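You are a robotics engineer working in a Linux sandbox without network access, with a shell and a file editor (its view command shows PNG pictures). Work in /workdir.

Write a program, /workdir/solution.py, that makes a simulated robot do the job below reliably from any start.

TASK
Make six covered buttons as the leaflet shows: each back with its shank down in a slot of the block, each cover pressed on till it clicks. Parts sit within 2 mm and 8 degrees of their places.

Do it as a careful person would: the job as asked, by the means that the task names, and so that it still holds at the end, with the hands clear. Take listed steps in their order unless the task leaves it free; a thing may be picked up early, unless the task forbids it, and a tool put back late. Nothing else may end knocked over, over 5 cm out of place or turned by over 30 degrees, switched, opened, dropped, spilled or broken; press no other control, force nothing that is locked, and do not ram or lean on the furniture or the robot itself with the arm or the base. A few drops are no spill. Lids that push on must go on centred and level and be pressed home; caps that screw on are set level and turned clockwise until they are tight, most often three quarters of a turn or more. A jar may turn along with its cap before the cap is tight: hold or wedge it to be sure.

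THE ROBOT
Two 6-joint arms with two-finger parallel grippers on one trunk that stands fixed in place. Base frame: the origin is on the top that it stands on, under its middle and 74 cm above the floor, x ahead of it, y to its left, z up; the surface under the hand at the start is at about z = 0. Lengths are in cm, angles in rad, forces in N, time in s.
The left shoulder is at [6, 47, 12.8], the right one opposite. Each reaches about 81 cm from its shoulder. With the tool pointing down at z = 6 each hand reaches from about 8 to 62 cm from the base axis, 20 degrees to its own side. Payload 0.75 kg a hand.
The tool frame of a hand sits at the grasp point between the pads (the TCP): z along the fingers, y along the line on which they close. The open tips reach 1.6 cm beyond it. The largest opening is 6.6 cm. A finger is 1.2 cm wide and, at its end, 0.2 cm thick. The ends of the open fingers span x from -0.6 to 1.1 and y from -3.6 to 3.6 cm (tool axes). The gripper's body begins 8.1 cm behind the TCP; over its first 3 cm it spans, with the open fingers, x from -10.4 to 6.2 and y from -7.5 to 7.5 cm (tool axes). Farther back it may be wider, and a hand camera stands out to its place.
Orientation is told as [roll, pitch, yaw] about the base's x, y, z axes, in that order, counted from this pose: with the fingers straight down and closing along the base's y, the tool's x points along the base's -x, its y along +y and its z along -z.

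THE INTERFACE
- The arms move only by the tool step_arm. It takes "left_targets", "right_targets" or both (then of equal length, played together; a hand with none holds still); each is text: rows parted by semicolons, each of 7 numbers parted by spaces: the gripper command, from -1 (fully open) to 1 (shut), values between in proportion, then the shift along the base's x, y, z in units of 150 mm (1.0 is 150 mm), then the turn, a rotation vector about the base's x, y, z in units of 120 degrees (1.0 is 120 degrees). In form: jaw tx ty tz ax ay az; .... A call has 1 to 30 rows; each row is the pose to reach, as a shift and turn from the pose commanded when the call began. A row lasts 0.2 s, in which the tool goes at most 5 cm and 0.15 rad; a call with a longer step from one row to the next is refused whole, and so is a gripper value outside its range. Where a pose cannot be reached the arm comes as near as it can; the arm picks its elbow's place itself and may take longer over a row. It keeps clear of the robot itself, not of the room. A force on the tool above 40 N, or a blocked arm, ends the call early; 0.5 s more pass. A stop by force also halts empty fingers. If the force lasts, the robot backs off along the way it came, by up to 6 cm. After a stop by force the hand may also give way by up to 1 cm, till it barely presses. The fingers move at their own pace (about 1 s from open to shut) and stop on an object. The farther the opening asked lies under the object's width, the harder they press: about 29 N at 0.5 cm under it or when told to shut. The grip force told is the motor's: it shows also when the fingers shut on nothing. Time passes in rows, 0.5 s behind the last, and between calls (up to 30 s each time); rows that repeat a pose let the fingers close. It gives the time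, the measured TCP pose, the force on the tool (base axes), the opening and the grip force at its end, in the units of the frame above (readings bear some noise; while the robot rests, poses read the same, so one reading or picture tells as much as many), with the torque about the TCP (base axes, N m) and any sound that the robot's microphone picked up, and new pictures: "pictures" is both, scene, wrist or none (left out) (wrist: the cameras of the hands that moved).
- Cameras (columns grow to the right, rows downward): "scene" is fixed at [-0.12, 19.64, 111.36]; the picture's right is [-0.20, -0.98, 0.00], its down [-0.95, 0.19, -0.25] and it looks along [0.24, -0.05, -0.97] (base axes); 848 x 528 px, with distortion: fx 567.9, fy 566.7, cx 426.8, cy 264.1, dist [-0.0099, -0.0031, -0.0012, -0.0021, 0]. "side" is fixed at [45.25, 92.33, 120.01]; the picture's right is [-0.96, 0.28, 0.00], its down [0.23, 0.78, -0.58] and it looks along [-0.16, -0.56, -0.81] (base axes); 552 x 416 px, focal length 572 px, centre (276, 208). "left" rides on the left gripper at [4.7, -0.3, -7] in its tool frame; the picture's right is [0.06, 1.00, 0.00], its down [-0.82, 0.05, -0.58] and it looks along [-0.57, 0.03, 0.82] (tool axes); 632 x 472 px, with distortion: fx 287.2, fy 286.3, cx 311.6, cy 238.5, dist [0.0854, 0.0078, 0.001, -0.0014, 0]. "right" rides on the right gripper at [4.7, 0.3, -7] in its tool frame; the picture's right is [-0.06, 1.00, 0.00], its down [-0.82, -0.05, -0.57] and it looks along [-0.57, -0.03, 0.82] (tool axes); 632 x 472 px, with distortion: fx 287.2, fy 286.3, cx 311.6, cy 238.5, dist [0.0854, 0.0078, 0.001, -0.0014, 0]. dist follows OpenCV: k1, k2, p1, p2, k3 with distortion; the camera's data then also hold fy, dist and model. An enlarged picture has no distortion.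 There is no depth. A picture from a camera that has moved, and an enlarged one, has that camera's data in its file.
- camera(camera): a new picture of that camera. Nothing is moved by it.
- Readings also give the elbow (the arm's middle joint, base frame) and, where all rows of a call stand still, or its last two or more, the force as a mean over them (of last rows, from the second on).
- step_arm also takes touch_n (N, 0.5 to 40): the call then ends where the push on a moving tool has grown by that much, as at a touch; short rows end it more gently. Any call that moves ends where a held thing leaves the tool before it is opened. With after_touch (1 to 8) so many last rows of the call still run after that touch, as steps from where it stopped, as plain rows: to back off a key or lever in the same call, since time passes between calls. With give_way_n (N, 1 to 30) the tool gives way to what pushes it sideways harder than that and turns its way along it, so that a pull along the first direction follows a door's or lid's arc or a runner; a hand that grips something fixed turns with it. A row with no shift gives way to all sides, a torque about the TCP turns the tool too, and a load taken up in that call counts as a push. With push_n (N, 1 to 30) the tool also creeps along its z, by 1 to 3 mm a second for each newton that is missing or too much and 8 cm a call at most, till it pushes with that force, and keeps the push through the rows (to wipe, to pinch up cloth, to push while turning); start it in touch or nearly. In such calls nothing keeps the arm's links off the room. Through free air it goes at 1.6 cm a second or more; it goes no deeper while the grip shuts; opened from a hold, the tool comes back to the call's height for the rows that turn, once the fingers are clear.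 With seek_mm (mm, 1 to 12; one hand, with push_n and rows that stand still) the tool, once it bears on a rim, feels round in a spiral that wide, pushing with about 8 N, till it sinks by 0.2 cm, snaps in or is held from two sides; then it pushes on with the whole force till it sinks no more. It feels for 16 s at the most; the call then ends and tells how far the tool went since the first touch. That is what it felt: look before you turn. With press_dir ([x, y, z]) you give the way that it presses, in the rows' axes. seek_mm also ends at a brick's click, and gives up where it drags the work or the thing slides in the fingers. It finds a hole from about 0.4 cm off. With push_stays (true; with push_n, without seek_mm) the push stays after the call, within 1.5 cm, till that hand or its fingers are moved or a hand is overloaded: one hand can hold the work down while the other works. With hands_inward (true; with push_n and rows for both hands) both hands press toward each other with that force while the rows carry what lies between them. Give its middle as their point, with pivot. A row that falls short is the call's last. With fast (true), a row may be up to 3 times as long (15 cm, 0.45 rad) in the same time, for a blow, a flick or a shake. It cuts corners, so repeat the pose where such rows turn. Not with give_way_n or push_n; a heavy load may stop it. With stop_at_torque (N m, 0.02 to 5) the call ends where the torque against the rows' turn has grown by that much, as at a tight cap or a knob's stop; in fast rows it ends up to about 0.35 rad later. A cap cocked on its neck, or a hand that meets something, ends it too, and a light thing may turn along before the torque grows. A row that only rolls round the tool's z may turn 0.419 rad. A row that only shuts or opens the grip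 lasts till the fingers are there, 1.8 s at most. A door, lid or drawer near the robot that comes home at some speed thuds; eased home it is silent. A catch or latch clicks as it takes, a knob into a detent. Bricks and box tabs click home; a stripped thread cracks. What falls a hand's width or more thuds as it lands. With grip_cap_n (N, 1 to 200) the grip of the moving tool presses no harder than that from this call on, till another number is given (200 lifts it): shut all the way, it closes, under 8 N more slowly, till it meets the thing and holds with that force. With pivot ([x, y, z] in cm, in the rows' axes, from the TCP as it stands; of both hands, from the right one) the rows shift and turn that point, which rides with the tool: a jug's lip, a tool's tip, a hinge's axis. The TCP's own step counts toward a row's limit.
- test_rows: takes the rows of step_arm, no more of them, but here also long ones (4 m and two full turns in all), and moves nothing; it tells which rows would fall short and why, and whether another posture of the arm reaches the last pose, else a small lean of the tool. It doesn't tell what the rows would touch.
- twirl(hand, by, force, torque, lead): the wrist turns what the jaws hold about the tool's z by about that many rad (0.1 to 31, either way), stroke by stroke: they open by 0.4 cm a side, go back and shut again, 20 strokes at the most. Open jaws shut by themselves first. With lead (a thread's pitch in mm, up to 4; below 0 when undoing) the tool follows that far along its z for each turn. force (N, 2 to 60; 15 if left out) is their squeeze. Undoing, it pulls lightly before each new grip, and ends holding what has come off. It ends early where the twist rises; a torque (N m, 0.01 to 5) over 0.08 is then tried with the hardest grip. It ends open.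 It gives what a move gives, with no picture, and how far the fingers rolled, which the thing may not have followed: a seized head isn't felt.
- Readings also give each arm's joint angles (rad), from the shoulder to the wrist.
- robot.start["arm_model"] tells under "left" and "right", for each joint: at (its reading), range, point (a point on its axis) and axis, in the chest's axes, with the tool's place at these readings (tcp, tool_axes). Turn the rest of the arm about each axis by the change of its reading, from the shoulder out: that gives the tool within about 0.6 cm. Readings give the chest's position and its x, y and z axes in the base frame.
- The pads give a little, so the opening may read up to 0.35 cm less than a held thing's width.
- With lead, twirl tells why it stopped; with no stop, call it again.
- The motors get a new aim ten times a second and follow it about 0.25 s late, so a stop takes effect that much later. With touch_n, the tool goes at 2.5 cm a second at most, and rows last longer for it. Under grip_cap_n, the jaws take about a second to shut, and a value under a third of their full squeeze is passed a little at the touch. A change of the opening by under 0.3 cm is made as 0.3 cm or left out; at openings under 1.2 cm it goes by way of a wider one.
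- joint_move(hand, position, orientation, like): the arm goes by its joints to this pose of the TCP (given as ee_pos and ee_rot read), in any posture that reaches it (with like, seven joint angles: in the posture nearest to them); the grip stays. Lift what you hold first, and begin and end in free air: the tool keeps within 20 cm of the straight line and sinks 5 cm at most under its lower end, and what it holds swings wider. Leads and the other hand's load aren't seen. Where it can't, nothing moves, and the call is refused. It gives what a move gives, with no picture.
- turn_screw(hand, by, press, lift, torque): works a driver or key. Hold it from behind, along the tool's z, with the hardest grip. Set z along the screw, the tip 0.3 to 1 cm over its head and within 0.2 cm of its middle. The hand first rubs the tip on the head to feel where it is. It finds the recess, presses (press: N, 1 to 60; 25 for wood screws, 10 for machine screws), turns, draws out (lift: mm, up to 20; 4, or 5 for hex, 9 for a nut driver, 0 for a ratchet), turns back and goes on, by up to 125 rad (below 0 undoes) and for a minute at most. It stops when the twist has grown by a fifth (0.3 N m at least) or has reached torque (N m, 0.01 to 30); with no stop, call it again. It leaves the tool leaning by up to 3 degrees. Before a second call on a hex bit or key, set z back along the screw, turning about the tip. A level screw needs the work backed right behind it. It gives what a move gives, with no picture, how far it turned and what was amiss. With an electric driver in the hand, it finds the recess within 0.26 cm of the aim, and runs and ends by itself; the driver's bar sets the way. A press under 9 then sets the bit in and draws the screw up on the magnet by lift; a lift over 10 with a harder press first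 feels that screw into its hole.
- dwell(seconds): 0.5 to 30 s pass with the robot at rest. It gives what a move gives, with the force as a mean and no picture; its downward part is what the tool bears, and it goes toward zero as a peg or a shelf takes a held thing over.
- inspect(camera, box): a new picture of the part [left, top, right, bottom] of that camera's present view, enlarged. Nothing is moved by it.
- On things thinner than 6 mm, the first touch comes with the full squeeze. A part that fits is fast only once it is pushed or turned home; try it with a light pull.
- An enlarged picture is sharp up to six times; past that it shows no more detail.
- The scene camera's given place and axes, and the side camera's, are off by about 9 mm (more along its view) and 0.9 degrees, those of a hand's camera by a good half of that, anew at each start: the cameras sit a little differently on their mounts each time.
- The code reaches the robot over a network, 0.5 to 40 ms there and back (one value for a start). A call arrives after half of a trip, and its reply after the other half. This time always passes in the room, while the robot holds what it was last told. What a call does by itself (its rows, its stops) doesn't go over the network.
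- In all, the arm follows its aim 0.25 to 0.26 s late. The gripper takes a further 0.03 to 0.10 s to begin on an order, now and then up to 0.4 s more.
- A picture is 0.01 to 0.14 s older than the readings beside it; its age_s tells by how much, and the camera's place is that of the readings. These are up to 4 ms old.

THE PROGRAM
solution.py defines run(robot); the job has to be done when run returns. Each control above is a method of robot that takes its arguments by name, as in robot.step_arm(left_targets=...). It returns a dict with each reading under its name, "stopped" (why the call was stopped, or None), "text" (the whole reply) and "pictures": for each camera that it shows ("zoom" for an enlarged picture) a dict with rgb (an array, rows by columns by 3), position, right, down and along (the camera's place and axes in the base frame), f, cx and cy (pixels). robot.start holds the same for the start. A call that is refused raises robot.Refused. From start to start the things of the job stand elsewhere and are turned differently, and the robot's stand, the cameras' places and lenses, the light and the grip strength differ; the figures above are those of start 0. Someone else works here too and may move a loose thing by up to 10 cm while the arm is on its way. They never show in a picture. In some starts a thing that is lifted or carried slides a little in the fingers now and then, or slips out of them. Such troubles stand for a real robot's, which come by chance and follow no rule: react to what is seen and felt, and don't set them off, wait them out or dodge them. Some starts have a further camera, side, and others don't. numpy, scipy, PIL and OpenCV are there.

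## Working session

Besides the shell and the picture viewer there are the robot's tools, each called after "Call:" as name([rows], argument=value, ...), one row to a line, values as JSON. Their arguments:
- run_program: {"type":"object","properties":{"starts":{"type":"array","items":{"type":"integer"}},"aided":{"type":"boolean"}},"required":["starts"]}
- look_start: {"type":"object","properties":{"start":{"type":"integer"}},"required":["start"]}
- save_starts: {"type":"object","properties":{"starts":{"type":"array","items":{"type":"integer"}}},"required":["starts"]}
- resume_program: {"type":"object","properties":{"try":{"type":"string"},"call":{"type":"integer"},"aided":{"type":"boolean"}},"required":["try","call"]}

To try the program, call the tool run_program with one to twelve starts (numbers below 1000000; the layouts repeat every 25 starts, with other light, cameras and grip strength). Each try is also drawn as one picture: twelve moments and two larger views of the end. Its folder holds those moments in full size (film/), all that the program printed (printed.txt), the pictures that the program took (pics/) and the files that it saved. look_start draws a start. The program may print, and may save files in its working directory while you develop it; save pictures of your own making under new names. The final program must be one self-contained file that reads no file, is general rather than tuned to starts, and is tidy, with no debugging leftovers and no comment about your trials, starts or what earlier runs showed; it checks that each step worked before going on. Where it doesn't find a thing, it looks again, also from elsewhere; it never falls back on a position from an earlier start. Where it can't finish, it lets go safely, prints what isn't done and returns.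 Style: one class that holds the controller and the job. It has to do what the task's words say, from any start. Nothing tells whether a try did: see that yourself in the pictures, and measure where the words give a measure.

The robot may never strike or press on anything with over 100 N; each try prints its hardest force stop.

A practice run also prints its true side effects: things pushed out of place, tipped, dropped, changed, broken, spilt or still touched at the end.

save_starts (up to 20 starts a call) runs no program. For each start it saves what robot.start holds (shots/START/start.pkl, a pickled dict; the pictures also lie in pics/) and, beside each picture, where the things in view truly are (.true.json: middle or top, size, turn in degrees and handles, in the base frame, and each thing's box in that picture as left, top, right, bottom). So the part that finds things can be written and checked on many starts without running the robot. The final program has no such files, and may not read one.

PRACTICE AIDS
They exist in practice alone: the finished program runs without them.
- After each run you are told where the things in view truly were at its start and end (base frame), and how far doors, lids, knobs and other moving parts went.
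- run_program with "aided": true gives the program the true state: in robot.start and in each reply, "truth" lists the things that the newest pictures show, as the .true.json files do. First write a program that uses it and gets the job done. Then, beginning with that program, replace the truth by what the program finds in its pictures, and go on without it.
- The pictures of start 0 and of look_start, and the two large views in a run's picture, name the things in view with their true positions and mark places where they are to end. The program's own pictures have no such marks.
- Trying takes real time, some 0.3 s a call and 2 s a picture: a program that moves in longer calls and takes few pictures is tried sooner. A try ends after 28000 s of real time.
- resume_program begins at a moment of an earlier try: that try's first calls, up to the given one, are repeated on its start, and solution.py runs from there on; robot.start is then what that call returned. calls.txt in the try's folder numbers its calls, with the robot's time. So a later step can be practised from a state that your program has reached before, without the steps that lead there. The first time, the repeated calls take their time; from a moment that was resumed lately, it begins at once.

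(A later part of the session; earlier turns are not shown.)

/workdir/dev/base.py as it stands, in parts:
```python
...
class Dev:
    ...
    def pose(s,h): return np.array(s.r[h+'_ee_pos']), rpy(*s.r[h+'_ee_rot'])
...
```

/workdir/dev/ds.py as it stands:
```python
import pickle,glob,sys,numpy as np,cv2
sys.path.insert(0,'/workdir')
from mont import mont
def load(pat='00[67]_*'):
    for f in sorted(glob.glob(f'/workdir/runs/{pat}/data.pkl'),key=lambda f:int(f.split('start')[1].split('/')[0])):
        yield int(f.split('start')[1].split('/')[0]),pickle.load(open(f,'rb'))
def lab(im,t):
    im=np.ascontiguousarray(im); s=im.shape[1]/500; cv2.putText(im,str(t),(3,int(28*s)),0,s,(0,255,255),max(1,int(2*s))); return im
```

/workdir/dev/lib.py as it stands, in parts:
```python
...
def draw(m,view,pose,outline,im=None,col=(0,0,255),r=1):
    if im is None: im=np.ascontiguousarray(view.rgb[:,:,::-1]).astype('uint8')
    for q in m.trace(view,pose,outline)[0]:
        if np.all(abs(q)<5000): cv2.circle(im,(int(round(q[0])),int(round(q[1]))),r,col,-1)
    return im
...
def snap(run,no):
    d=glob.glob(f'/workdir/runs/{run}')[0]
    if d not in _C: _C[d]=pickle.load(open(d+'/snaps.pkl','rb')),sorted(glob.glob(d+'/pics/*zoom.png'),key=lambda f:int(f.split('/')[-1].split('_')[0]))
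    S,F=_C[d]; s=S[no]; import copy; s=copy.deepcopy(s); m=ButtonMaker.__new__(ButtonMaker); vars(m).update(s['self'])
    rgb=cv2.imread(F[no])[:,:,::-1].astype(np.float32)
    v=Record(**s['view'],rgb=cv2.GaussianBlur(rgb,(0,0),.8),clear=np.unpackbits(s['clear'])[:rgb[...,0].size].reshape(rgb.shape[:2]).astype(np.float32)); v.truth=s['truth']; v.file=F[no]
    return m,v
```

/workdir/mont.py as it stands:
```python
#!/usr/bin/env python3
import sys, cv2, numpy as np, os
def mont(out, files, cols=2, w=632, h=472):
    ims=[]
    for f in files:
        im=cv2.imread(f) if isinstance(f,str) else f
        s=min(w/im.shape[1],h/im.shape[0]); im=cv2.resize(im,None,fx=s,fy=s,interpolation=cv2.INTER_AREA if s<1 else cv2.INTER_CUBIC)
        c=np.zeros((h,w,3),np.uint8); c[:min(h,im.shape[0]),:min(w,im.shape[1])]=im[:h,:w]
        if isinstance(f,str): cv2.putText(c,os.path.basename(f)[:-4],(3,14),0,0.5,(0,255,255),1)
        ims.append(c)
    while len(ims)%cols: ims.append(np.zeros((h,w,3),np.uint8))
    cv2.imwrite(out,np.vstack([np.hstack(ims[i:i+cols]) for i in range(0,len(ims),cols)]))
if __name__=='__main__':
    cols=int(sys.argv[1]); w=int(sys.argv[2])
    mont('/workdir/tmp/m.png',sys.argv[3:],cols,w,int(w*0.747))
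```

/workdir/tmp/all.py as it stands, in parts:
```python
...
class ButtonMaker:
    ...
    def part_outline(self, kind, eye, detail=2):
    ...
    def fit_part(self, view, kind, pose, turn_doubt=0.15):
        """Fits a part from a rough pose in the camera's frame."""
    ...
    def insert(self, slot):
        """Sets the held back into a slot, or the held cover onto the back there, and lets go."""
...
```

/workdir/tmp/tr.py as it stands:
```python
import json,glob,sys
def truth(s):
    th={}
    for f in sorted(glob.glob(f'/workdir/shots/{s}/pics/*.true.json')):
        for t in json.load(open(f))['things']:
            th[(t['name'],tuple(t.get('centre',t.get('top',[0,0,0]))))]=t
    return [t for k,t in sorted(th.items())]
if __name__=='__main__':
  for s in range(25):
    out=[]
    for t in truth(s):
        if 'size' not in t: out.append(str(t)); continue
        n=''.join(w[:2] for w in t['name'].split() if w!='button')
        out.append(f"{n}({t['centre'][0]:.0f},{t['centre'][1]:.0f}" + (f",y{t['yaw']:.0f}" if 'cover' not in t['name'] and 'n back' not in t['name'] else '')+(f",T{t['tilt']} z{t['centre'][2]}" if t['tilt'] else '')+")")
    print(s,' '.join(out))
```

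```bash
cd /workdir && cat src/22_motion.py src/30_survey.py
```

```text
    # ------------------------------------------------------------------ motion

    def corrected(self, hand, pose, sign=1):
        """The true tool pose for a read one or, with sign -1, the read one for a true one."""
        arm = self.arms[hand]
        twist = turn(self.to_polar(hand, pose)[0] * Z) @ arm.twist
        return frame(turn(sign * twist) @ pose[:3, :3], pose[:3, 3] + sign * arm.offset)

    def where(self, hand):
        return self.corrected(hand, self.reading(hand))

    def learn(self, hand, pose):
        """Takes this as the tool's true pose now."""
        arm, read = self.arms[hand], self.reading(hand)
        arm.twist = turn(-self.to_polar(hand, read)[0] * Z) @ turn_of(pose @ inv(read))
        arm.offset = pose[:3, 3] - read[:3, 3]

    def send(self, hand, aims, **options):
        """Commands these poses one row each, with the opening that the arm's record holds."""
        arm = self.arms[hand]
        for first in range(0, len(aims), 30):
            rows = [[1 - 2 * arm.gap / OPEN, *(aim[:3, 3] - arm.aim[:3, 3]) / 15,
                     *turn_of(aim @ inv(arm.aim)) / np.radians(120)] for aim in aims[first:first + 30]]
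            text = ";".join(" ".join(f"{value:.6f}" for value in row) for row in rows)
            reply = self.robot.step_arm(**{hand + "_targets": text}, **options)
            self.state.update(reply)
            self.clicked |= any(sound in str(reply.get("heard")) for sound in ("snap", "click"))
            arm.aim = aims[first:first + 30][-1]
            if reply["stopped"]:
                arm.aim, arm.slack = self.reading(hand), np.zeros(6)
                raise Setback(f"the {hand} arm was stopped: {reply['stopped']}")
        return reply

    def drive(self, hand, postures):
        """Leads the joints through these angles, allowing for their friction and sag."""
        arm = self.arms[hand]
        q = self.joints(hand, self.reading(hand))
        unloaded = self.forward(hand, q + arm.slack)
        sag, droop = arm.aim[:3, 3] - unloaded[:3, 3], arm.aim[:3, :3] @ unloaded[:3, :3].T
        aims = []
        for goal in postures:
            friction = FRICTION + SHOULDER_FRICTION * self.to_polar(hand, self.forward(hand, goal))[1]
            arm.slack = np.where(np.abs(goal - q) > 4e-4, np.sign(goal - q) * friction, arm.slack)
            aim, q = self.forward(hand, goal + arm.slack), goal
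            aims.append(frame(droop @ aim[:3, :3], aim[:3, 3] + sag))
        return self.send(hand, aims + aims[-1:] * 2)

    def follow(self, hand, poses):
        return self.drive(hand, [self.joints(hand, self.corrected(hand, pose, -1)) for pose in poses])

    def levers(self, hand, q):
        """How the fingertips shift with each joint."""
        tips = [carry(self.forward(hand, q + step), TIPS) for step in 1e-4 * np.eye(7, 6)]
        return (np.array(tips[:6]) - tips[6]).T * 1e4

    def nudge(self, hand, step, rows=1):
        """A small shift by waist, shoulder and wrist; the elbow, which moves in jerks, is left at rest."""
        q = self.joints(hand, self.reading(hand))
        change = np.zeros(6)
        change[[0, 1, 4]] = np.linalg.solve(self.levers(hand, q)[:, [0, 1, 4]], step)
        return self.drive(hand, [q + change * (row + 1) / rows for row in range(rows)])

    def line(self, hand, start, end, pace):
        """Poses along a straight way, at most pace apart, turning as the wrist's joints allow."""
        first, last = self.to_polar(hand, start), self.to_polar(hand, end)

        def at(share):
            place = self.to_polar(hand, frame(DOWN, start[:3, 3] + share * (end - start)[:3, 3]))[:3]
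            return self.from_polar(hand, [*place, *(first + share * (last - first))[3:]])

        rough = [at(share) for share in np.linspace(0, 1, 5)]
        turning = 4 * max(norm(turn_of(a @ inv(b))) for a, b in zip(rough, rough[1:]))
        count = int(max(norm((end - start)[:3, 3]) / pace, turning / 0.1)) + 1
        return [at((index + 1) / count) for index in range(count)]

    def move(self, hand, goal, pace=1.0, within=None):
        """Goes straight to a pose; with within, corrects until the readings are that near to it."""
        for _ in range(3):
            self.follow(hand, self.line(hand, self.where(hand), goal, pace))
            if within is None or norm((self.where(hand) - goal)[:3, 3]) < within:
                return

    def set_gap(self, hand, gap):
        self.arms[hand].gap = min(gap, OPEN)
        self.send(hand, [self.arms[hand].aim] * 4)

    def clearance(self, hand, pose):
        """How far the gripper at this pose keeps from the leaflet, what is behind it and the trunk."""
        balls, radii = carry(pose, HULL[:, :3]), HULL[:, 3]
        from_axis = norm(balls[:, :2], axis=1)
        from_base = norm(balls[:, :2] - self.arms[hand].shoulder[:2], axis=1)
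        gaps = [from_axis - 2.8, np.maximum(from_axis - 5.5, balls[:, 2] - 6), from_base - 6.5,
                np.where(HULL[:, 2] < -4, balls[:, 2] - 1.5, 99)]
        if self.leaflet is not None:
            x, y, z = carry(inv(self.leaflet), balls).T
            profile = np.max([0.454 * z - 0.891 * x, z - 26.5, x - 19.3], 0)
            outside = np.array([profile, np.abs(y) - 21])
            gaps.append(norm(np.maximum(outside, 0), axis=0) + np.minimum(outside.max(0), 0))
            rear = max([carry(self.leaflet, EASEL)[:, 0].max() + 2] + [part.pose[0, 3] + 8 for part in self.loose])
            gaps.append(rear - balls[:, 0])
        return np.min(np.array(gaps) - radii)

    def strain(self, hand, pose):
        """How awkward a tool pose is, by the joints' limits and the room around; infinite if not possible."""
        above = shift(max(0, CARRY_HEIGHT - pose[2, 3]) * Z) @ pose
        room = self.clearance(hand, pose) if self.reachable(hand, pose) and self.reachable(hand, above) else -9
        if room < -0.5:
            return np.inf
        tight = not (self.reachable(hand, pose, 0.15) and self.reachable(hand, above, 0.15))
        return tight + max(0, 2.8 - room) ** 2 + 0.1 * abs(self.to_polar(hand, pose)[5])

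    def easiest(self, hand, options):
        """Of pairs of a cost and a tool pose, the one whose cost and strain together are least."""
        best = (np.inf, None)
        for cost, pose in sorted(options, key=lambda option: option[0]):
            if cost >= best[0]:
                break
            best = min(best, (cost + self.strain(hand, pose), pose), key=lambda option: option[0])
        return best

    def route(self, hand, start, end, pace):
        """A way between two poses in free air, round the obstacles where the straight one is not clear."""
        wanted = min(2.5, self.clearance(hand, start) - 0.3, self.clearance(hand, end) - 0.3)
        first, last = self.to_polar(hand, start), self.to_polar(hand, end)
        places = (start[:3, 3] + end[:3, 3]) / 2 + grid(range(-20, 21, 5), range(-20, 21, 5), [0])
        places = sorted(places, key=lambda p: norm(p - start[:3, 3]) + norm(p - end[:3, 3]))
        for place in [None, *places]:
            stops = [start, end]
            if place is not None:
                polar = self.to_polar(hand, frame(DOWN, place))[:3]
                stops[1:1] = [self.from_polar(hand, [*polar, *ends[3:]]) for ends in (first, last)]
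                if not all(self.reachable(hand, p) and self.clearance(hand, p) > wanted for p in stops[1:3]):
                    continue
            way = [pose for a, b in zip(stops, stops[1:]) for pose in self.line(hand, a, b, pace)]
            if all(self.reachable(hand, pose, -0.05) and self.clearance(hand, pose) > wanted for pose in way):
                return way
        raise Setback(f"no clear way for the {hand} hand")

    def travel(self, hand, goal, height):
        """Rises to this height as far as the arm reaches, goes over to the goal and comes down on it."""
        def raised(pose):
            poses = [shift(lift * Z) @ pose for lift in np.arange(height - pose[2, 3], 0, -0.5)]
            return next((higher for higher in poses if self.reachable(hand, higher)), pose)

        if goal is None:
            raise Setback(f"the place is out of the {hand} hand's reach")
        start = self.where(hand)
        way = self.route(hand, raised(start), raised(goal), 2.5 if self.arms[hand].held else 3.5)
        rise = self.line(hand, start, raised(start), 1.5)
        self.follow(hand, rise + rise[-1:] + way + way[-1:] + self.line(hand, way[-1], goal, 2.0))

    def park(self, hand, bearing=0.0):
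        """Draws the hand back beside its own shoulder, away from the work."""
        goal = self.from_polar(hand, [bearing, 24, 19, 0, 0, 0])
        if norm((self.where(hand) - goal)[:3, 3]) > 3:
            self.travel(hand, goal, FREE_HEIGHT)

    # ------------------------------------------------------------------ finding things

    def seat(self, kind, slot):
        """The pose of a part that is home at this slot."""
        return self.block @ shift(SLOTS[slot] + SHAPES[kind].seat * Z)

    def body(self, kind, margin):
        """Points that enclose a part, a back's shank left out."""
        radius = RADIUS[kind]
        rims = [(radius, 0), (radius, -0.8)] if kind in BACKS else [(radius / 2, 0), (radius, -0.4), (radius, -1.4)]
        return np.vstack([self.circle(height * Z, size + margin, 24)[:, :3] for size, height in rims])

    def outlook(self, hand, point, distance):
        """The cost and the pose for pointing the tool at a point from this far."""
        bearing = turn(self.to_polar(hand, frame(DOWN, point))[0] * Z)
        return self.easiest(hand, [
            (3 * np.hypot(x, y), frame(bearing @ turn([x, y, 0]) @ turn(roll * Z) @ DOWN, point) @ shift(-distance * Z))
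            for x, y, roll in grid([0, -0.25, 0.25], [0, 0.3, -0.25, -0.45, -0.65], np.arange(-2.4, 2.5, 0.6))])

    def calibrate(self, hand):
        """Finds the hand's camera from its fingers, and the hand's true pose from the block."""
        arm = self.arms[hand]
        for spot, distance in (([-2, 0, 0], 12), ([-4, -4, 0], 10), ([-5, 3, 0], 15), ([0, -7, 0], 8)):
            self.travel(hand, self.outlook(hand, carry(self.block, spot), distance)[1], FREE_HEIGHT)
            camera = self.find_fingers(self.look(hand))
            if camera is None:
                continue
            arm.camera, arm.calibrated = camera, hand == "right"
            seen = self.find_block(self.look(hand), self.block[:2, 3] - 7, self.block[:2, 3] + 7)
            if seen is not None:
                self.learn(hand, self.block @ inv(seen) @ self.where(hand))
                arm.calibrated = True
                break
        if not arm.calibrated:
            raise Setback(f"the {hand} camera does not make out its fingers and the block")
        if hand == "left":
            # The arm knows places on the table better than the scene camera does.
            mend = shift(-arm.offset * [1, 1, 0])
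            self.block, self.leaflet, self.scene_error = mend @ self.block, mend @ self.leaflet, mend @ self.scene_error
            arm.offset[:2] = 0

    def find_fixtures(self):
        """Clears the scene camera's view and finds the block, the leaflet and the boards."""
        self.park("right")
        self.park("left", 1.3)
        view = self.look_at("scene", grid([14, 48], [-6, 34], [BLOCK_TOP]))
        seen = self.find_block(view, [15, -10], [48, 38])
        if seen is not None:
            seen = self.at_height(view, levelled(seen), BLOCK_TOP)
            if self.block is None or apart(seen, self.block) > 1:
                self.block = seen
        if self.block is None:
            raise Setback("the block is not to be seen")
        view = self.look("scene")
        leaflet, self.boards = self.find_leaflet(view), self.find_boards(view)
        if leaflet is None and self.leaflet is None:
            raise Setback("the leaflet is not to be seen")
        self.leaflet = self.leaflet if leaflet is None else leaflet

    def survey(self):
        """Takes stock of everything on the table and in the block."""
        self.find_fixtures()
        if not all(arm.calibrated for arm in self.arms.values()):
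            for hand in HANDS:
                self.calibrate(hand)
                self.park(hand)
            self.find_fixtures()
        parts, size = [], np.ptp(AREA, axis=0) / [2, 3]
        for low in AREA[0] + size * grid(range(2), range(3)) - 2:
            high = low + size + 4
            parts += self.parts_in(self.look_at("scene", grid(*zip(low, high), [1.5])), low, high)
        self.loose = self.distinct(sorted(parts, key=lambda part: -part.merit))
        doubtful = [(kind, slot) for slot, kind in self.filled.items()
                    if all(apart(part.pose, self.seat(kind, slot)) > 3.5 for part in self.loose)]
        self.note([])
        for kind, slot in STEPS[:len(SLOTS)]:
            others = [part for part in self.loose
                      if part.kind in COVERS or apart(part.pose, self.seat(kind, slot)) > 0.8]
            if len(others) < len(self.loose) and slot not in self.filled:
                self.loose = others
                doubtful.append((kind, slot))
        for kind, slot in doubtful:
            self.check_slot(kind, slot)

    def note(self, parts):
        """Brings the list of loose parts up to date with newly seen ones."""
        self.loose = [part for part in self.distinct(parts + self.loose)
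                      if not any(part.kind == kind and apart(part.pose, self.seat(kind, slot)) < 2
                                 for slot, kind in self.filled.items())]

    def glance(self, hand, point, span):
        """The parts that the hand's camera shows round a point."""
        parts = self.parts_in(self.look(hand), point[:2] - span, point[:2] + span, self.ground(point) + 1.7)
        self.note(parts)
        return [part for part in self.loose if any(part is seen for seen in parts)]

    def sweep(self, kind):
        """Looks for a part with the hands' cameras, first where the scene camera's view may be blocked."""
        beside_leaflet = carry(self.leaflet, grid([8], [-26, 26], [1]))
        for point in [*beside_leaflet, *grid([13], [0], [1]), *grid([32, 18, 48], range(-24, 67, 15), [1])]:
            hand = "left" if point[1] > 0 else "right"
            pose = self.outlook(hand, point, 12)[1]
            if pose is not None:
                self.make_way_for(hand)
                self.travel(hand, pose, FREE_HEIGHT)
                if any(part.kind == kind for part in self.glance(hand, point, 16)):
                    return

    def make_way_for(self, hand):
        self.park(HANDS[hand == "left"])
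        self.arms[hand].gap = OPEN

    def from_block(self, point):
        """The level distance of a point from the block's edge; negative over the block."""
        return np.max(np.abs(carry(inv(self.block), point)[:2]) - BLOCK_HALF)

    def from_boards(self, point):
        place = float(point[0]), float(point[1])
        return min((-cv2.pointPolygonTest(board, place, True) for board in self.boards), default=99)

    def ground(self, point):
        return BLOCK_TOP if self.from_block(point) < 0 else 0.8 * (self.from_boards(point) < 0)

    def track_block(self, view):
        """Corrects the hand's height and lean, and the block's place, by a picture of the left camera."""
        arm, tool = self.arms["left"], self.where("left")
        masked = Record(**{**vars(view), "clear": view.clear.copy()})
        if arm.held:
            self.hide(masked, carry(inv(arm.camera) @ arm.held.pose, self.body(arm.held.kind, 0.06)))
        fitted = self.fit_block(masked, self.block, 0.3)
        if fitted.share < 0.75:
            fitted = max(fitted, self.fit_block(masked, self.block, 0.9), key=lambda fit: fit.share)
        if fitted.share < 0.5:
            raise Setback("the block is not where it was")
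        pivot = shift(tool[:3, 3])
        mend = pivot @ frame(turn(swing(fitted.pose[:3, 2], Z))) @ inv(pivot)
        mend = shift((BLOCK_TOP - (mend @ fitted.pose)[2, 3]) * Z) @ mend
        self.block, view.pose = mend @ fitted.pose, mend @ view.pose
        self.learn("left", mend @ tool)

    def check_slot(self, kind, slot):
        """Looks whether this part sits in this slot; gives how high over home it sits, or None."""
        self.make_way_for("left")
        above = self.outlook("left", self.seat(kind, slot)[:3, 3], 6)[1]
        if apart(self.where("left"), self.seat(kind, slot)) < 2:
            above = shift((9 - self.where("left")[2, 3]) * Z) @ self.where("left")
        self.travel("left", above, 9)
        view = self.look("left")
        self.filled[slot] = kind
        self.track_block(view)
        seen = self.refit(view, kind, self.seat(kind, slot))
        if seen is not None:
            rise = (seen - self.seat(kind, slot))[2, 3]
            slack = 1 if kind in BACKS or slot in self.pressed else 1.8
            if apart(seen, self.seat(kind, slot)) < 0.2 * slack and tilt_of(seen) < 0.13 * slack and rise < 0.35 * slack:
                self.note([])
                return rise
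        self.pressed.discard(slot)
        self.filled[slot] = next(back for back, place in STEPS if place == slot)
        if kind in BACKS:
            del self.filled[slot]
        middle = self.seat(kind, slot)[:3, 3]
        self.note(self.parts_in(view, middle[:2] - 4, middle[:2] + 4, middle[2] + 0.5))
        return None
```

```bash
cd /workdir && cat src/40_job.py dev/wrap.py dev/lib.py pic.py
```

```text
    # ------------------------------------------------------------------ taking and putting down

    def elbow_room(self, point, ignored=None):
        """How far a point near the table is from other parts and from the edges that rise above it."""
        things = [(part.kind, part.pose) for part in self.loose if part is not ignored]
        things += [(kind, self.seat(kind, slot)) for slot, kind in self.filled.items()]
        gaps = [norm((pose[:3, 3] - point)[:2]) - RADIUS[kind] for kind, pose in things if pose[2, 3] > point[2] - 0.8]
        gaps += [self.from_block(point)] if point[2] < BLOCK_TOP else []
        gaps += [self.from_boards(point)] if point[2] < 0.8 else []
        return min(gaps, default=99)

    def plan_grasp(self, hand, part):
        """The cost and the tool pose of the best grasp of a part by its rim."""
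        middle = part.pose @ shift(-SHAPES[part.kind].grip * Z)
        failed = [pose for pose in self.failed_grasps if apart(pose, part.pose) < 4]
        now, options = self.where(hand), []
        for angle in np.arange(24) * np.pi / 12:
            turned = middle @ frame(turn(angle * Z))
            tips = carry(turned, np.outer([-1, 1], (RADIUS[part.kind] + 0.8) * Y) - 0.3 * Z)
            cost = 2 * np.clip(1.6 - min(self.elbow_room(tip, part) for tip in tips), 0, 3) + 6 * abs(turned[2, 1])
            cost += 1.5 * abs(np.sin(angle)) * (part.kind in BACKS)
            cost += sum(1.5 * max(0, -turned[:3, 0] @ pose[:3, 0]) + abs(turned[:3, 1] @ pose[:3, 1]) for pose in failed)
            cost += 0.3 * (1 + turned[:3, 0] @ now[:3, 0]) * (apart(now, part.pose) < 6)
            for pitch, side in grid([0, -0.15, 0.15, -0.3, 0.3, -0.45, 0.45, -0.6, 0.6], [0, -0.1, 0.1]):
                pose = turned @ frame(turn(pitch * Y) @ turn(side * X) @ DOWN) @ shift(0.3 * Z - TIPS)
                options.append((cost + 3 * abs(pitch) + 6 * pitch**2 + 25 * abs(side), pose))
        return self.easiest(hand, options)

    def holds(self, hand):
        held = self.arms[hand].held
        return bool(held) and abs(self.state[hand + "_finger_gap"] + 0.1 - 2 * RADIUS[held.kind]) < 0.45

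    def pick(self, hand, part):
        """Looks at a part from close by, grips it by its rim and lifts it."""
        arm, kind = self.arms[hand], part.kind
        self.make_way_for(hand)
        self.travel(hand, shift(4.5 * Z) @ self.plan_grasp(hand, part)[1], FREE_HEIGHT)
        seen = [other for other in self.glance(hand, part.pose[:3, 3], 8) if apart(other.pose, part.pose) < 3]
        if not any(other.kind == kind for other in seen):
            raise Setback(f"the {kind} is not where it was seen")
        part = next(other for other in seen if other.kind == kind)
        grasp = self.plan_grasp(hand, part)[1]
        if grasp is None:
            raise Setback(f"the {kind} is out of the {hand} hand's reach")
        arm.gap = 2 * RADIUS[kind] + 1.5
        self.travel(hand, grasp @ shift(-2 * Z), CARRY_HEIGHT)
        pose = self.refit(self.look_at(hand, carry(part.pose, self.body(kind, 1.0))), kind, part.pose)
        if pose is None:
            raise Setback(f"the {kind} is gone from under the hand")
        grasp = pose @ inv(part.pose) @ grasp
        self.move(hand, grasp @ shift(-1.3 * Z), within=0.25)
        self.move(hand, grasp)
        for attempt in range(6):
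            miss = (grasp - self.where(hand))[:3, 3]
            miss[2] *= attempt < 3
            if abs(miss @ grasp[:3, 1]) < 0.07 and norm(miss) < 0.14:
                break
            self.nudge(hand, 0.8 * miss)
        if (self.where(hand) - grasp)[2, 3] > 0.35:
            raise Setback(f"the fingers do not get down beside the {kind}")
        arm.held = Record(kind=kind, pose=inv(self.where(hand)) @ pose)
        self.set_gap(hand, 0)
        if not self.holds(hand):
            self.release(hand)
            raise Setback(f"the fingers did not close on the {kind}")
        self.loose = [other for other in self.loose if other is not part]
        self.move(hand, shift(1.6 * Z) @ self.where(hand), 0.5)

    def release(self, hand):
        arm = self.arms[hand]
        gap, arm.held = 2 * RADIUS[arm.held.kind] + 1.3, None
        self.set_gap(hand, gap)
        self.move(hand, shift(2.5 * Z) @ self.where(hand))

    def lay_down(self, hand):
        """Puts the held part on a free, even spot that the left hand reaches."""
        held, options = self.arms[hand].held, []
        shape, now = SHAPES[held.kind], self.where(hand)
        for spot in grid(np.arange(12, 44, 1.5), np.arange(-10, 62 if hand == "left" else 16, 1.5), [0]):
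            spot[2] = self.ground(spot)
            room = min(self.elbow_room(spot), self.from_block(spot), abs(self.from_boards(spot)))
            stretch = max(0, norm((spot - self.arms["left"].shoulder)[:2]) - 56)
            if room > 2.6 and stretch < 7:
                cost = 1.5 * max(0, 4.6 - room) + 0.5 * stretch + 3 * spot[2] + 0.02 * norm(spot - now[:3, 3])
                options += [(cost + 0.3 * max(0, 15 - norm(spot)),
                             frame(turn(yaw * Z), spot + shape.height * Z) @ inv(held.pose))
                            for yaw in np.arange(12) * np.pi / 6]
        goal = self.easiest(hand, options)[1]
        if goal is None:
            raise Setback(f"there is no free spot for the {held.kind}")
        self.travel(hand, shift(1.8 * Z) @ goal, CARRY_HEIGHT)
        self.move(hand, shift(0.8 * Z) @ goal)
        start = self.where(hand)[2, 3]
        for step in range(1, 7):
            self.nudge(hand, -0.35 * Z, 2)
            if self.where(hand)[2, 3] > start - 0.35 * step + 0.3:
                break
        self.note([Record(kind=held.kind, pose=self.where(hand) @ held.pose, merit=1.0)])
        self.release(hand)

    def take(self, part):
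        """Gets a part into the left hand; where that can't reach it, the right one passes it over the table."""
        costs = {hand: self.plan_grasp(hand, part)[0] + 1.5 * (hand == "right") for hand in HANDS}
        hand = min(costs, key=costs.get)
        if costs[hand] == np.inf:
            self.failed_grasps.append(part.pose)
            raise Setback(f"neither hand reaches the {part.kind}")
        try:
            self.pick(hand, part)
        except Setback:
            self.failed_grasps.append(self.where(hand))
            raise
        if hand == "right":
            self.lay_down(hand)
            if self.plan_grasp("left", self.loose[0])[1] is None:
                raise Setback(f"the left hand does not reach the {part.kind}")
            self.pick("left", self.loose[0])

    def fetch(self, kind):
        def failures(part):
            return sum(apart(pose, part.pose) < 4 for pose in self.failed_grasps)

        if not any(part.kind == kind and failures(part) < 2 for part in self.loose):
            self.sweep(kind)
        parts = [part for part in self.loose if part.kind == kind]
        if not parts:
            raise Setback(f"no {kind} is to be seen")
        self.take(min(parts, key=lambda part: (failures(part), part.merit < 0.7, apart(part.pose, self.block))))

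    # ------------------------------------------------------------------ assembling

    def feel_in(self, slot):
        """Centres the held part just over its seat and touches down lightly; tells whether it went in."""
        held = self.arms["left"].held
        foot = -SHAPES[held.kind].height * Z
        depth = 0.8 if held.kind in BACKS else 0.7

        def miss():
            return carry(self.where("left") @ held.pose, foot) - carry(self.seat(held.kind, slot), foot + depth * Z)

        for _ in range(3):
            for _ in range(8):
                *level, height = miss()
                if norm(level) < 0.06 and height < 0.4:
                    break
                self.nudge("left", [*(-0.7 * np.array(level)), 0 if 0.08 < height < 0.35 else 0.22 - height])
            asked = 0.3
            self.nudge("left", -(miss()[2] + asked) * Z, 3)
            if miss()[2] > -0.22 and norm(miss()[:2]) < 0.16:
                self.nudge("left", -miss() * [1, 1, 0] - 0.22 * Z)
                asked += 0.22
            if miss()[2] < -0.22 or self.clicked:
                self.nudge("left", (asked - depth - 0.1) * Z, 3)
                return True
            self.nudge("left", (asked + 0.2) * Z)
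        return False

    def insert(self, slot):
        """Sets the held back into a slot, or the held cover onto the back there, and lets go."""
        arm = self.arms["left"]
        kind = arm.held.kind

        def goal(lift, yaw):
            return shift(lift * Z) @ self.seat(kind, slot) @ frame(turn(yaw * Z)) @ inv(arm.held.pose)

        def measure():
            view = self.look("left")
            pose = self.refit(view, kind, self.where("left") @ arm.held.pose)
            if pose is None or not self.holds("left"):
                raise Setback(f"the {kind} does not sit well in the fingers")
            arm.held.pose = inv(self.where("left")) @ pose
            self.track_block(view)

        yaws = np.arange(0, 2 * np.pi, np.pi if kind in BACKS else np.pi / 12)
        yaw = min(yaws, key=lambda yaw: self.strain("left", goal(0, yaw)))
        self.travel("left", goal(2.8, yaw), CARRY_HEIGHT)
        measure()
        self.clicked = False
        for _ in range(4):
            if self.strain("left", goal(0, yaw)) == np.inf:
                raise Setback(f"the {kind} can't be set in as it is held")
            self.move("left", goal(1.4, yaw))
            measure()
            if self.feel_in(slot):
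                if self.clicked and kind in COVERS:
                    self.pressed.add(slot)
                return self.release("left")
        raise Setback(f"the {kind} does not go in")

    def press(self, kind, slot, rise):
        """Presses on the middle of a cover with the shut fingers, harder and harder till it clicks."""
        arm = self.arms["left"]
        top, now = self.seat(kind, slot)[:3, 3] + rise * Z, self.where("left")
        poses = [frame(turn(yaw * Z) @ DOWN, top) @ shift(-TIPS) for yaw in np.arange(24) * np.pi / 12]
        touch = self.easiest("left", [(0.3 * norm(turn_of(pose @ inv(now))), pose) for pose in poses])[1]
        if touch is None:
            raise Setback(f"the fingers can't be set on the {kind}")
        self.set_gap("left", 0)
        self.move("left", shift(0.7 * Z) @ touch, within=0.2)
        self.clicked = False
        self.nudge("left", (touch - self.where("left"))[:3, 3] - 0.3 * Z, 4)
        # Each joint is commanded as far beyond its place as its share of a straight push needs.
        q, rest = self.joints("left", self.reading("left")), arm.aim
        give = self.levers("left", q).T @ -Z / STIFFNESS
        pushes = [self.forward("left", q + force * give) @ inv(self.forward("left", q)) @ rest
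                  for force in range(0, 33, 4)]
        for count in range(1, len(pushes)):
            clicked = self.clicked
            self.send("left", [pushes[count]] * 3)
            if clicked or apart(self.where("left"), touch) > 0.8:
                break
        self.send("left", pushes[count::-2] + [rest])
        self.move("left", shift(2 * Z) @ touch)
        if self.clicked:
            self.pressed.add(slot)

    def do_step(self, kind, slot):
        if self.filled.get(slot) != kind:
            for part in self.loose:
                if part.kind != kind and self.from_block(part.pose[:3, 3]) < 0 and part.merit > 0.7:
                    if apart(part.pose, self.seat(kind, slot)) < RADIUS[kind] + RADIUS[part.kind] + 1.5:
                        self.take(part)
                        self.lay_down("left")
            self.fetch(kind)
            self.insert(slot)
        rise = self.check_slot(kind, slot)
        if rise is not None and not self.is_done(kind, slot):
            self.press(kind, slot, rise)
            rise = self.check_slot(kind, slot)
        if not self.is_done(kind, slot):
            raise Setback(f"the {kind} is not home")

    def is_done(self, kind, slot):
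        return slot in (self.filled if kind in BACKS else self.pressed)

    def let_go(self):
        """Empties both hands, putting down what they still hold."""
        for hand, arm in self.arms.items():
            if arm.held:
                self.send(hand, [arm.aim] * 5)
                if self.state[hand + "_finger_gap"] > 0.5:
                    self.lay_down(hand)
                else:
                    self.release(hand)

    def make_buttons(self):
        tries, in_doubt = dict.fromkeys(STEPS, 0), True
        while True:
            open_steps = [(kind, slot) for kind, slot in STEPS if not self.is_done(kind, slot)
                          and tries[kind, slot] < 7 and (kind in BACKS or slot in self.filled)]
            if not open_steps:
                break
            tries[open_steps[0]] += 1
            try:
                if in_doubt:
                    self.let_go()
                    self.survey()
                    in_doubt = False
                self.do_step(*open_steps[0])
            except (Setback, self.robot.Refused) as trouble:
                print(f"Setback: {trouble}.")
                in_doubt = True
        for action in (self.let_go, lambda: self.park("left"), lambda: self.park("right")):
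            try:
                action()
            except (Setback, self.robot.Refused) as trouble:
                print(f"Setback: {trouble}.")
        undone = [f"{kind} (slot {slot + 1})" for kind, slot in STEPS if not self.is_done(kind, slot)]
        print("Not done: " + ", ".join(undone) if undone else "All six buttons are made.")


def run(robot):
    ButtonMaker(robot).make_buttons()


import time,pickle,copy,traceback
np.set_printoptions(precision=2,suppress=True,linewidth=250)
LOG=[]; SNAPS=[]
class Spy:
    def __init__(s,r): s.r=r; s.start=r.start; s.Refused=r.Refused; s.n=0; s.last=r.start.get('truth') or []; s.t0=time.time()
    def __getattr__(s,name):
        f=getattr(s.r,name)
        def g(**k):
            o=f(**k); s.n+=1
            if o.get('truth') and name!='step_arm': s.last=o['truth']
            ex={a:b for a,b in o.items() if (a not in s.start and 'mean' not in a and a!='truth' and 'allow' not in a) or (a=='stopped' and b)}
            if ex and name=='step_arm': LOG.append(f'{s.n}     ! {ex}')
            return o
        return g
def fmt(v):
    if isinstance(v,np.ndarray) and v.shape==(4,4): return f"{v[:3,3]}t{np.degrees(np.arccos(min(1,abs(v[2,2])))):.0f}y{np.degrees(np.arctan2(-v[0,1],v[1,1])):.0f}"
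    if isinstance(v,Record):
        if hasattr(v,'rgb'): return f'pic{getattr(v,"no","")}'
        if hasattr(v,'share'): return f'share {v.share:.2f} shown {v.shown:.2f} {fmt(v.pose)}'
        return f"{v.kind}{fmt(v.pose)}m{getattr(v,'merit',0):.2f}"
    if isinstance(v,(list,tuple)): return '('+', '.join(map(fmt,v))+')'
    if isinstance(v,float): return f'{v:.2f}'
    return str(v)
DEPTH=[0]
def wrap(name,pre):
    f=getattr(ButtonMaker,name)
    def g(self,*a,**k):
        head=lambda:f"{self.robot.n} {' '*DEPTH[0]}{name}{fmt(a)}"
        if pre: LOG.append(head()+f' @{time.time()-self.robot.t0:.0f}s')
        DEPTH[0]+=1
        try: o=f(self,*a,**k)
        except Setback as e:
            if not getattr(e,'told',0): e.told=1; LOG.append(head()+f' SETBACK {e}')
            raise
        finally: DEPTH[0]-=1
        x=''
        if name=='nudge': x=fmt(self.where(a[0])); o_=''
        elif name=='set_gap': x=f"{self.state[a[0]+'_finger_gap']} {fmt(self.where(a[0]))} room {self.clearance(a[0],self.where(a[0])):.1f}"
        elif name=='survey': x=fmt(self.loose)+' leaflet '+fmt(self.leaflet)
        elif name=='calibrate': arm=self.arms[a[0]]; x=f'{arm.offset} {np.degrees(arm.twist)} {arm.camera[:3,3]}'
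        elif name=='track_block': arm=self.arms['left']; x=f'{fmt(self.block)} {arm.offset} {np.degrees(arm.twist)} held {fmt(arm.held)}'
        elif name=='check_slot':
            c=[t for t in self.robot.last if t['name'].replace('button ','')==a[0]]
            if c: t=min(c,key=lambda t:norm(t['centre']-self.seat(*a)[:3,3])); x=f"TRUE {t['centre']} {t['tilt']}"
        if not pre or x or o is not None: LOG.append(head()+f" -> {'' if isinstance(o,dict) or o is None and x else fmt(o)} {x}")
        return o
    setattr(ButtonMaker,name,g)
for n in 'do_step survey sweep pick lay_down insert press check_slot calibrate turn_over'.split():
    if hasattr(ButtonMaker,n): wrap(n,True)
for n in 'nudge set_gap refit fit_block track_block glance plan_grasp feel_in find_fingers'.split(): wrap(n,False)
_look=ButtonMaker.look
def look(self,camera,box=None):
    v=_look(self,camera,box); v.no=len(SNAPS)
    st={k:copy.deepcopy(x) for k,x in vars(self).items() if k not in('robot','state')}; st['state']={k:x for k,x in self.state.items() if k not in('pictures','truth','text','arm_model')}
    SNAPS.append(dict(n=self.robot.n,self=st,view={k:copy.deepcopy(x) for k,x in vars(v).items() if k not in('rgb','clear')},clear=np.packbits(v.clear>0),truth=self.robot.last))
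    return v
ButtonMaker.look=look
def run(robot):
    r=Spy(robot)
    try: ButtonMaker(r).make_buttons()
    finally:
        print(f'{time.time()-r.t0:.0f} s real, {len(SNAPS)} pictures')
        open('log.txt','w').write('\n'.join(LOG)+'\n'); pickle.dump(SNAPS,open('snaps.pkl','wb'))
import glob,sys
sys.path.insert(0,'/workdir/dev')
from ds import *
exec(compile(''.join(open(f).read() for f in sorted(glob.glob('/workdir/src/*.py'))),'/workdir/tmp/all.py','exec'))
open('/workdir/tmp/all.py','w').write(''.join(open(f).read() for f in sorted(glob.glob('/workdir/src/*.py'))))
np.set_printoptions(precision=3,suppress=True,linewidth=170)
def draw(m,view,pose,outline,im=None,col=(0,0,255),r=1):
    if im is None: im=np.ascontiguousarray(view.rgb[:,:,::-1]).astype('uint8')
    for q in m.trace(view,pose,outline)[0]:
        if np.all(abs(q)<5000): cv2.circle(im,(int(round(q[0])),int(round(q[1]))),r,col,-1)
    return im
def maker(d):
    m=ButtonMaker.__new__(ButtonMaker); m.scene_error=np.eye(4); st=d['start']; m.state=dict(st); m.arms={}; m.robot=Record(start=st)
    for hand in HANDS:
        a=st['arm_model'][hand]; c=np.array([a['point'][1],a['point'][3],a['point'][5],a['tcp']]); p=st['pictures'][hand]
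        cam=inv(m.reading(hand))@frame(Rotation.from_matrix(np.column_stack([p['right'],p['down'],p['along']])).as_matrix(),p['position'])
        m.arms[hand]=Record(shoulder=c[0]+st['chest position'],lengths=norm(np.diff(c,axis=0),axis=1),gap=OPEN,camera=cam,offsets=np.zeros(6))
    m.where=m.reading
    return m
def getview(m,p):
    m.state.update(p['read']); return m.as_view(p,p['cam'] if p['cam'] in HANDS else None)
_C={}
def snap(run,no):
    d=glob.glob(f'/workdir/runs/{run}')[0]
    if d not in _C: _C[d]=pickle.load(open(d+'/snaps.pkl','rb')),sorted(glob.glob(d+'/pics/*zoom.png'),key=lambda f:int(f.split('/')[-1].split('_')[0]))
    S,F=_C[d]; s=S[no]; import copy; s=copy.deepcopy(s); m=ButtonMaker.__new__(ButtonMaker); vars(m).update(s['self'])
    rgb=cv2.imread(F[no])[:,:,::-1].astype(np.float32)
    v=Record(**s['view'],rgb=cv2.GaussianBlur(rgb,(0,0),.8),clear=np.unpackbits(s['clear'])[:rgb[...,0].size].reshape(rgb.shape[:2]).astype(np.float32)); v.truth=s['truth']; v.file=F[no]
    return m,v
#!/usr/bin/env python3
# ./pic.py cols width run:no,no,... run:no
import sys,glob,cv2
from mont import mont
ims=[]
for a in sys.argv[3:]:
    r,ns=a.split(':'); F=sorted(glob.glob(f'/workdir/runs/{r}/pics/*zoom.png'),key=lambda f:int(f.split('/')[-1].split('_')[0]))
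    for n in ns.split(','):
        im=cv2.imread(F[int(n)]); cv2.putText(im,f'{r}:{n}',(4,24),0,.8,(0,255,255),2); ims.append(im)
mont('/workdir/tmp/m.png',ims,int(sys.argv[1]),int(sys.argv[2]),int(int(sys.argv[2])*.747))
```

```bash
cd /workdir && ls runs | tail -20 && ls runs/013_start9 && grep -n SETBACK runs/013_start*/log.txt | cut -c1-220; cat dev/layouts.py; python3 dev/layouts.py 2>&1 | cut -c1-260 | head -60
```

```text
006_start15
006_start2
006_start9
007_start13
007_start19
007_start22
007_start24
007_start3
007_start8
008_start4
009_start4
010_start22
010_start4
010_start9
011_start4
012_start4
012_start9
013_start3
013_start4
013_start9
calls.txt
film
film.png
log.txt
pics
printed.txt
snaps.pkl
solution.py
runs/013_start4/log.txt:216:180   pick(left, red cover[16.05 -4.86  1.8 ]t0y6m0.97) SETBACK the red cover is gone from under the hand
runs/013_start4/log.txt:228:196   pick(left, red cover[16.05 -4.86  1.8 ]t0y6m0.97) SETBACK the red cover is gone from under the hand
runs/013_start9/log.txt:75:56   pick(left, large back[20.19 50.57  1.8 ]t0y125m0.79) SETBACK the fingers do not get down beside the large back
runs/013_start9/log.txt:161:106   pick(left, large back[20.19 50.57  1.8 ]t0y125m0.78) SETBACK the left arm was stopped: stopped in row 13 (left hand): the arm was blocked (arm near the robot's body); the commanded pose 
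runs/013_start9/log.txt:207:135   pick(left, large back[35.86 26.11  4.16]t2y-1m0.81) SETBACK the large back is not where it was seen
runs/013_start9/log.txt:239:165   pick(left, large back[35.86 26.09  4.15]t2y1m0.80) SETBACK the large back is not where it was seen
runs/013_start9/log.txt:272:196   pick(left, large back[35.88 26.07  4.14]t2y-2m0.79) SETBACK the large back is not where it was seen
runs/013_start9/log.txt:287:210   pick(right, large back[  3.98 -35.79   1.8 ]t0y92m0.67) SETBACK the large back is not where it was seen
runs/013_start9/log.txt:302:224   pick(right, large back[ 37.45 -27.87   1.8 ]t0y-7m0.68) SETBACK the large back is not where it was seen
runs/013_start9/log.txt:551:357   pick(left, yellow cover[19.69 -7.09  2.12]t0y-1m1.00) SETBACK the yellow cover is not where it was seen
runs/013_start9/log.txt:594:383   pick(left, yellow cover[19.89 -6.99  2.18]t2y-2m0.84) SETBACK the yellow cover is not where it was seen
import sys; sys.path.insert(0,'/workdir/tmp'); sys.path.insert(0,'/workdir')
from tr import truth
import numpy as np,cv2
from mont import mont
ims=[];names=set()
for s in range(25):
    S=2.0; im=np.full((170,320,3),255,np.uint8)
    P=lambda x,y:(int((92-y)*S),int((76-x)*S))
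    for t in truth(s):
        if 'size' not in t: continue
        names.add(t['name']); c=t['centre']; a=np.radians(t['yaw']); R=np.array([[np.cos(a),-np.sin(a)],[np.sin(a),np.cos(a)]])
        if t['name'].endswith(('n back','n cover')): cv2.circle(im,P(*c[:2]),int(t['size'][0]/2*S),(0,0,255) if 'cover' in t['name'] else (80,80,80),-1)
        else:
            q=np.array([[1,1],[1,-1],[-1,-1],[-1,1]])*t['size'][:2]/2@R.T+c[:2]
            cv2.polylines(im,[np.array([P(*p) for p in q])],True,(0,150,0) if 'board' in t['name'] or 'button' in t['name'] else (255,0,0),1)
    for y in(47,-47): cv2.circle(im,P(6,y),int(57*S),(200,200,200),1); cv2.circle(im,P(6,y),int(10*S),(0,0,0),1)
    cv2.circle(im,P(0,0),int(5.5*S),(0,0,0),1); cv2.putText(im,str(s),(3,14),0,.5,(0,0,0)); im[-1]=0; im[:,-1]=0
    ims.append(im)
mont('/workdir/tmp/m.png',ims,5,320,170); print(names)
{'yellow button cover', 'pink button cover', 'button leaflet', 'blue button cover', 'back board', 'large button back', 'cover board', 'green button cover', 'orange button cover', 'red button cover', 'small button back', 'button block'}
```

```bash
cd /workdir && python3 - <<'E'
import pickle
s=pickle.load(open('shots/9/start.pkl','rb'))
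import pprint
pprint.pprint(s['arm_model'],width=200,compact=True)
E
./pic.py 2 632 013_start4:44,45,54,55
```

```text
{'left': {'at': [0.37891, -0.15568, 0.0, 1.52036, -0.00175, 1.78949, 0.37664],
          'axis': [[0.0, 0.0, -1.0], [0.3698, 0.9291, 0.0], [0.0, 0.0, 0.0], [0.3698, 0.9291, 0.0], [-0.9094, 0.362, -0.2047], [0.3695, 0.9292, 0.0016], [0.011, -0.0061, 0.9999]],
          'point': [[6.0, 47.0, -4.8], [6.0, 47.0, 0.0], [6.0, 47.0, 0.0], [7.14, 46.55, 30.56], [25.33, 39.3, 34.66], [34.43, 35.68, 36.71], [34.31, 35.75, 26.23]],
          'range': [[-3.05433, 3.05433], [-1.81514, 1.22173], [0.0, 0.0], [0.03491, 3.10669], [-3.05433, 3.05433], [-1.8326, 2.19911], [-3.05433, 3.05433]],
          'slides': [False, False, False, False, False, False, False],
          'tcp': [34.21, 35.81, 16.73],
          'tool_axes': [[-0.9999, 0.001, 0.0102], [0.0011, 1.0, 0.0061], [-0.0102, 0.0061, -0.9999]]},
 'right': {'at': [0.00227, -0.06667, 0.0, 1.73329, 0.00227, 1.49086, 0.0014],
           'axis': [[0.0, 0.0, 1.0], [-0.0022, 1.0, 0.0], [0.0, 0.0, 0.0], [-0.0022, 1.0, 0.0], [0.9954, 0.0022, -0.0958], [-0.002, 1.0, 0.0023], [-0.016, 0.0023, -0.9999]],
           'point': [[6.0, -47.0, -4.8], [6.0, -47.0, 0.0], [6.0, -47.0, 0.0], [9.94, -46.99, 30.33], [29.85, -46.95, 28.42], [39.81, -46.93, 27.46], [39.64, -46.9, 16.99]],
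           'range': [[-3.05433, 3.05433], [-1.81514, 1.22173], [0.0, 0.0], [0.03491, 3.10669], [-3.05433, 3.05433], [-1.8326, 2.19911], [-3.05433, 3.05433]],
           'slides': [False, False, False, False, False, False, False],
           'tcp': [39.5, -46.88, 7.49],
           'tool_axes': [[-0.9999, 0.0002, 0.0152], [0.0003, 1.0, 0.0023], [-0.0152, 0.0023, -0.9999]]}}
```

View /workdir/tmp/m.png

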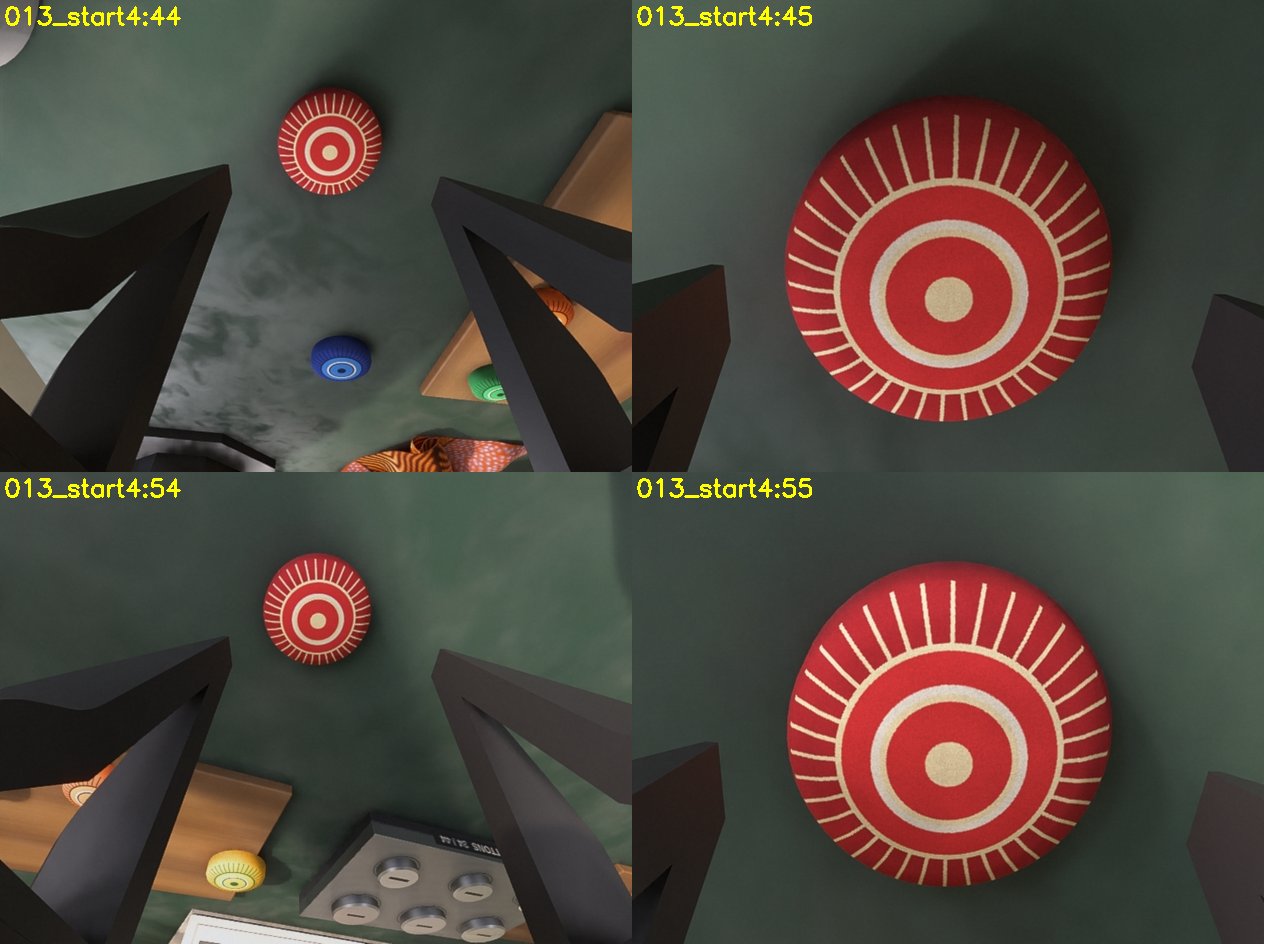

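```bash
cd /workdir && python3 - <<'E'
import sys; sys.path.insert(0,'dev')
from lib import *
from mont import mont
ims=[]
for no in (45,55):
    m,v=snap('013_start4',no)
    p=[p for p in m.loose if p.kind=='red cover'][0]
    print(v.clear.mean(), v.focal, v.size)
    f=m.fit_part(v,'red cover',inv(v.pose)@p.pose); print(f.share,f.shown,(v.pose@f.pose)[:3,3],p.pose[:3,3])
    im=draw(m,v,f.pose,m.part_outline('red cover',inv(f.pose)[:3,3]),col=(255,0,0)); im[v.clear<1]//=2; ims.append(im)
mont('tmp/m.png',ims,2,800,600)
E
grep -n -B8 -A1 'yellow cover is not' runs/013_start9/log.txt | cut -c1-250
```

```text
0.8616646 [784.9 784.9] [632 472]
0.3580030579150013 1.0 [16.104 -4.896  1.383] [16.077 -4.884  1.31 ]
0.8657108 [785.6 785.6] [632 472]
0.22863523634785907 1.0 [16.172 -4.839  1.19 ] [16.159 -4.883  1.336]
543-353     ! {'stops so far': 1}
544-353  plan_grasp(left, yellow cover[19.69 -7.09  2.12]t0y-1m1.00) -> (0.01, [19.78 -7.41  2.52]t0y-76) 
545-353  pick(left, yellow cover[19.69 -7.09  2.12]t0y-1m1.00) @584s
546-354     ! {'stops so far': 1}
547-354   plan_grasp(left, yellow cover[19.69 -7.09  2.12]t0y-1m1.00) -> (0.01, [19.78 -7.41  2.52]t0y-76) 
548-355     ! {'stops so far': 1}
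549-356     ! {'stops so far': 1}
550-357   glance(left, [19.69 -7.09  2.12], 8) -> () 
551:357   pick(left, yellow cover[19.69 -7.09  2.12]t0y-1m1.00) SETBACK the yellow cover is not where it was seen
552-357 survey() @594s
--
586-380   glance(right, [32. -9.  1.], 16) -> (green cover[ 29.96 -13.71   2.91]t2y-0m0.92, yellow cover[19.89 -6.99  2.18]t2y-2m0.84, pink cover[39.89 -6.53  0.9 ]t10y-8m0.74) 
587-380  plan_grasp(left, yellow cover[19.89 -6.99  2.18]t2y-2m0.84) -> (0.12, [20.19 -7.08  2.59]t2y-17) 
588-380  plan_grasp(right, yellow cover[19.89 -6.99  2.18]t2y-2m0.84) -> (0.17, [20.19 -7.08  2.59]t2y-17) 
589-380  pick(left, yellow cover[19.89 -6.99  2.18]t2y-2m0.84) @640s
590-381     ! {'stops so far': 1}
591-381   plan_grasp(left, yellow cover[19.89 -6.99  2.18]t2y-2m0.84) -> (0.12, [20.19 -7.08  2.59]t2y-17) 
592-382     ! {'stops so far': 1}
593-383   glance(left, [19.89 -6.99  2.18], 8) -> () 
594:383   pick(left, yellow cover[19.89 -6.99  2.18]t2y-2m0.84) SETBACK the yellow cover is not where it was seen
595-383 survey() @648s
```

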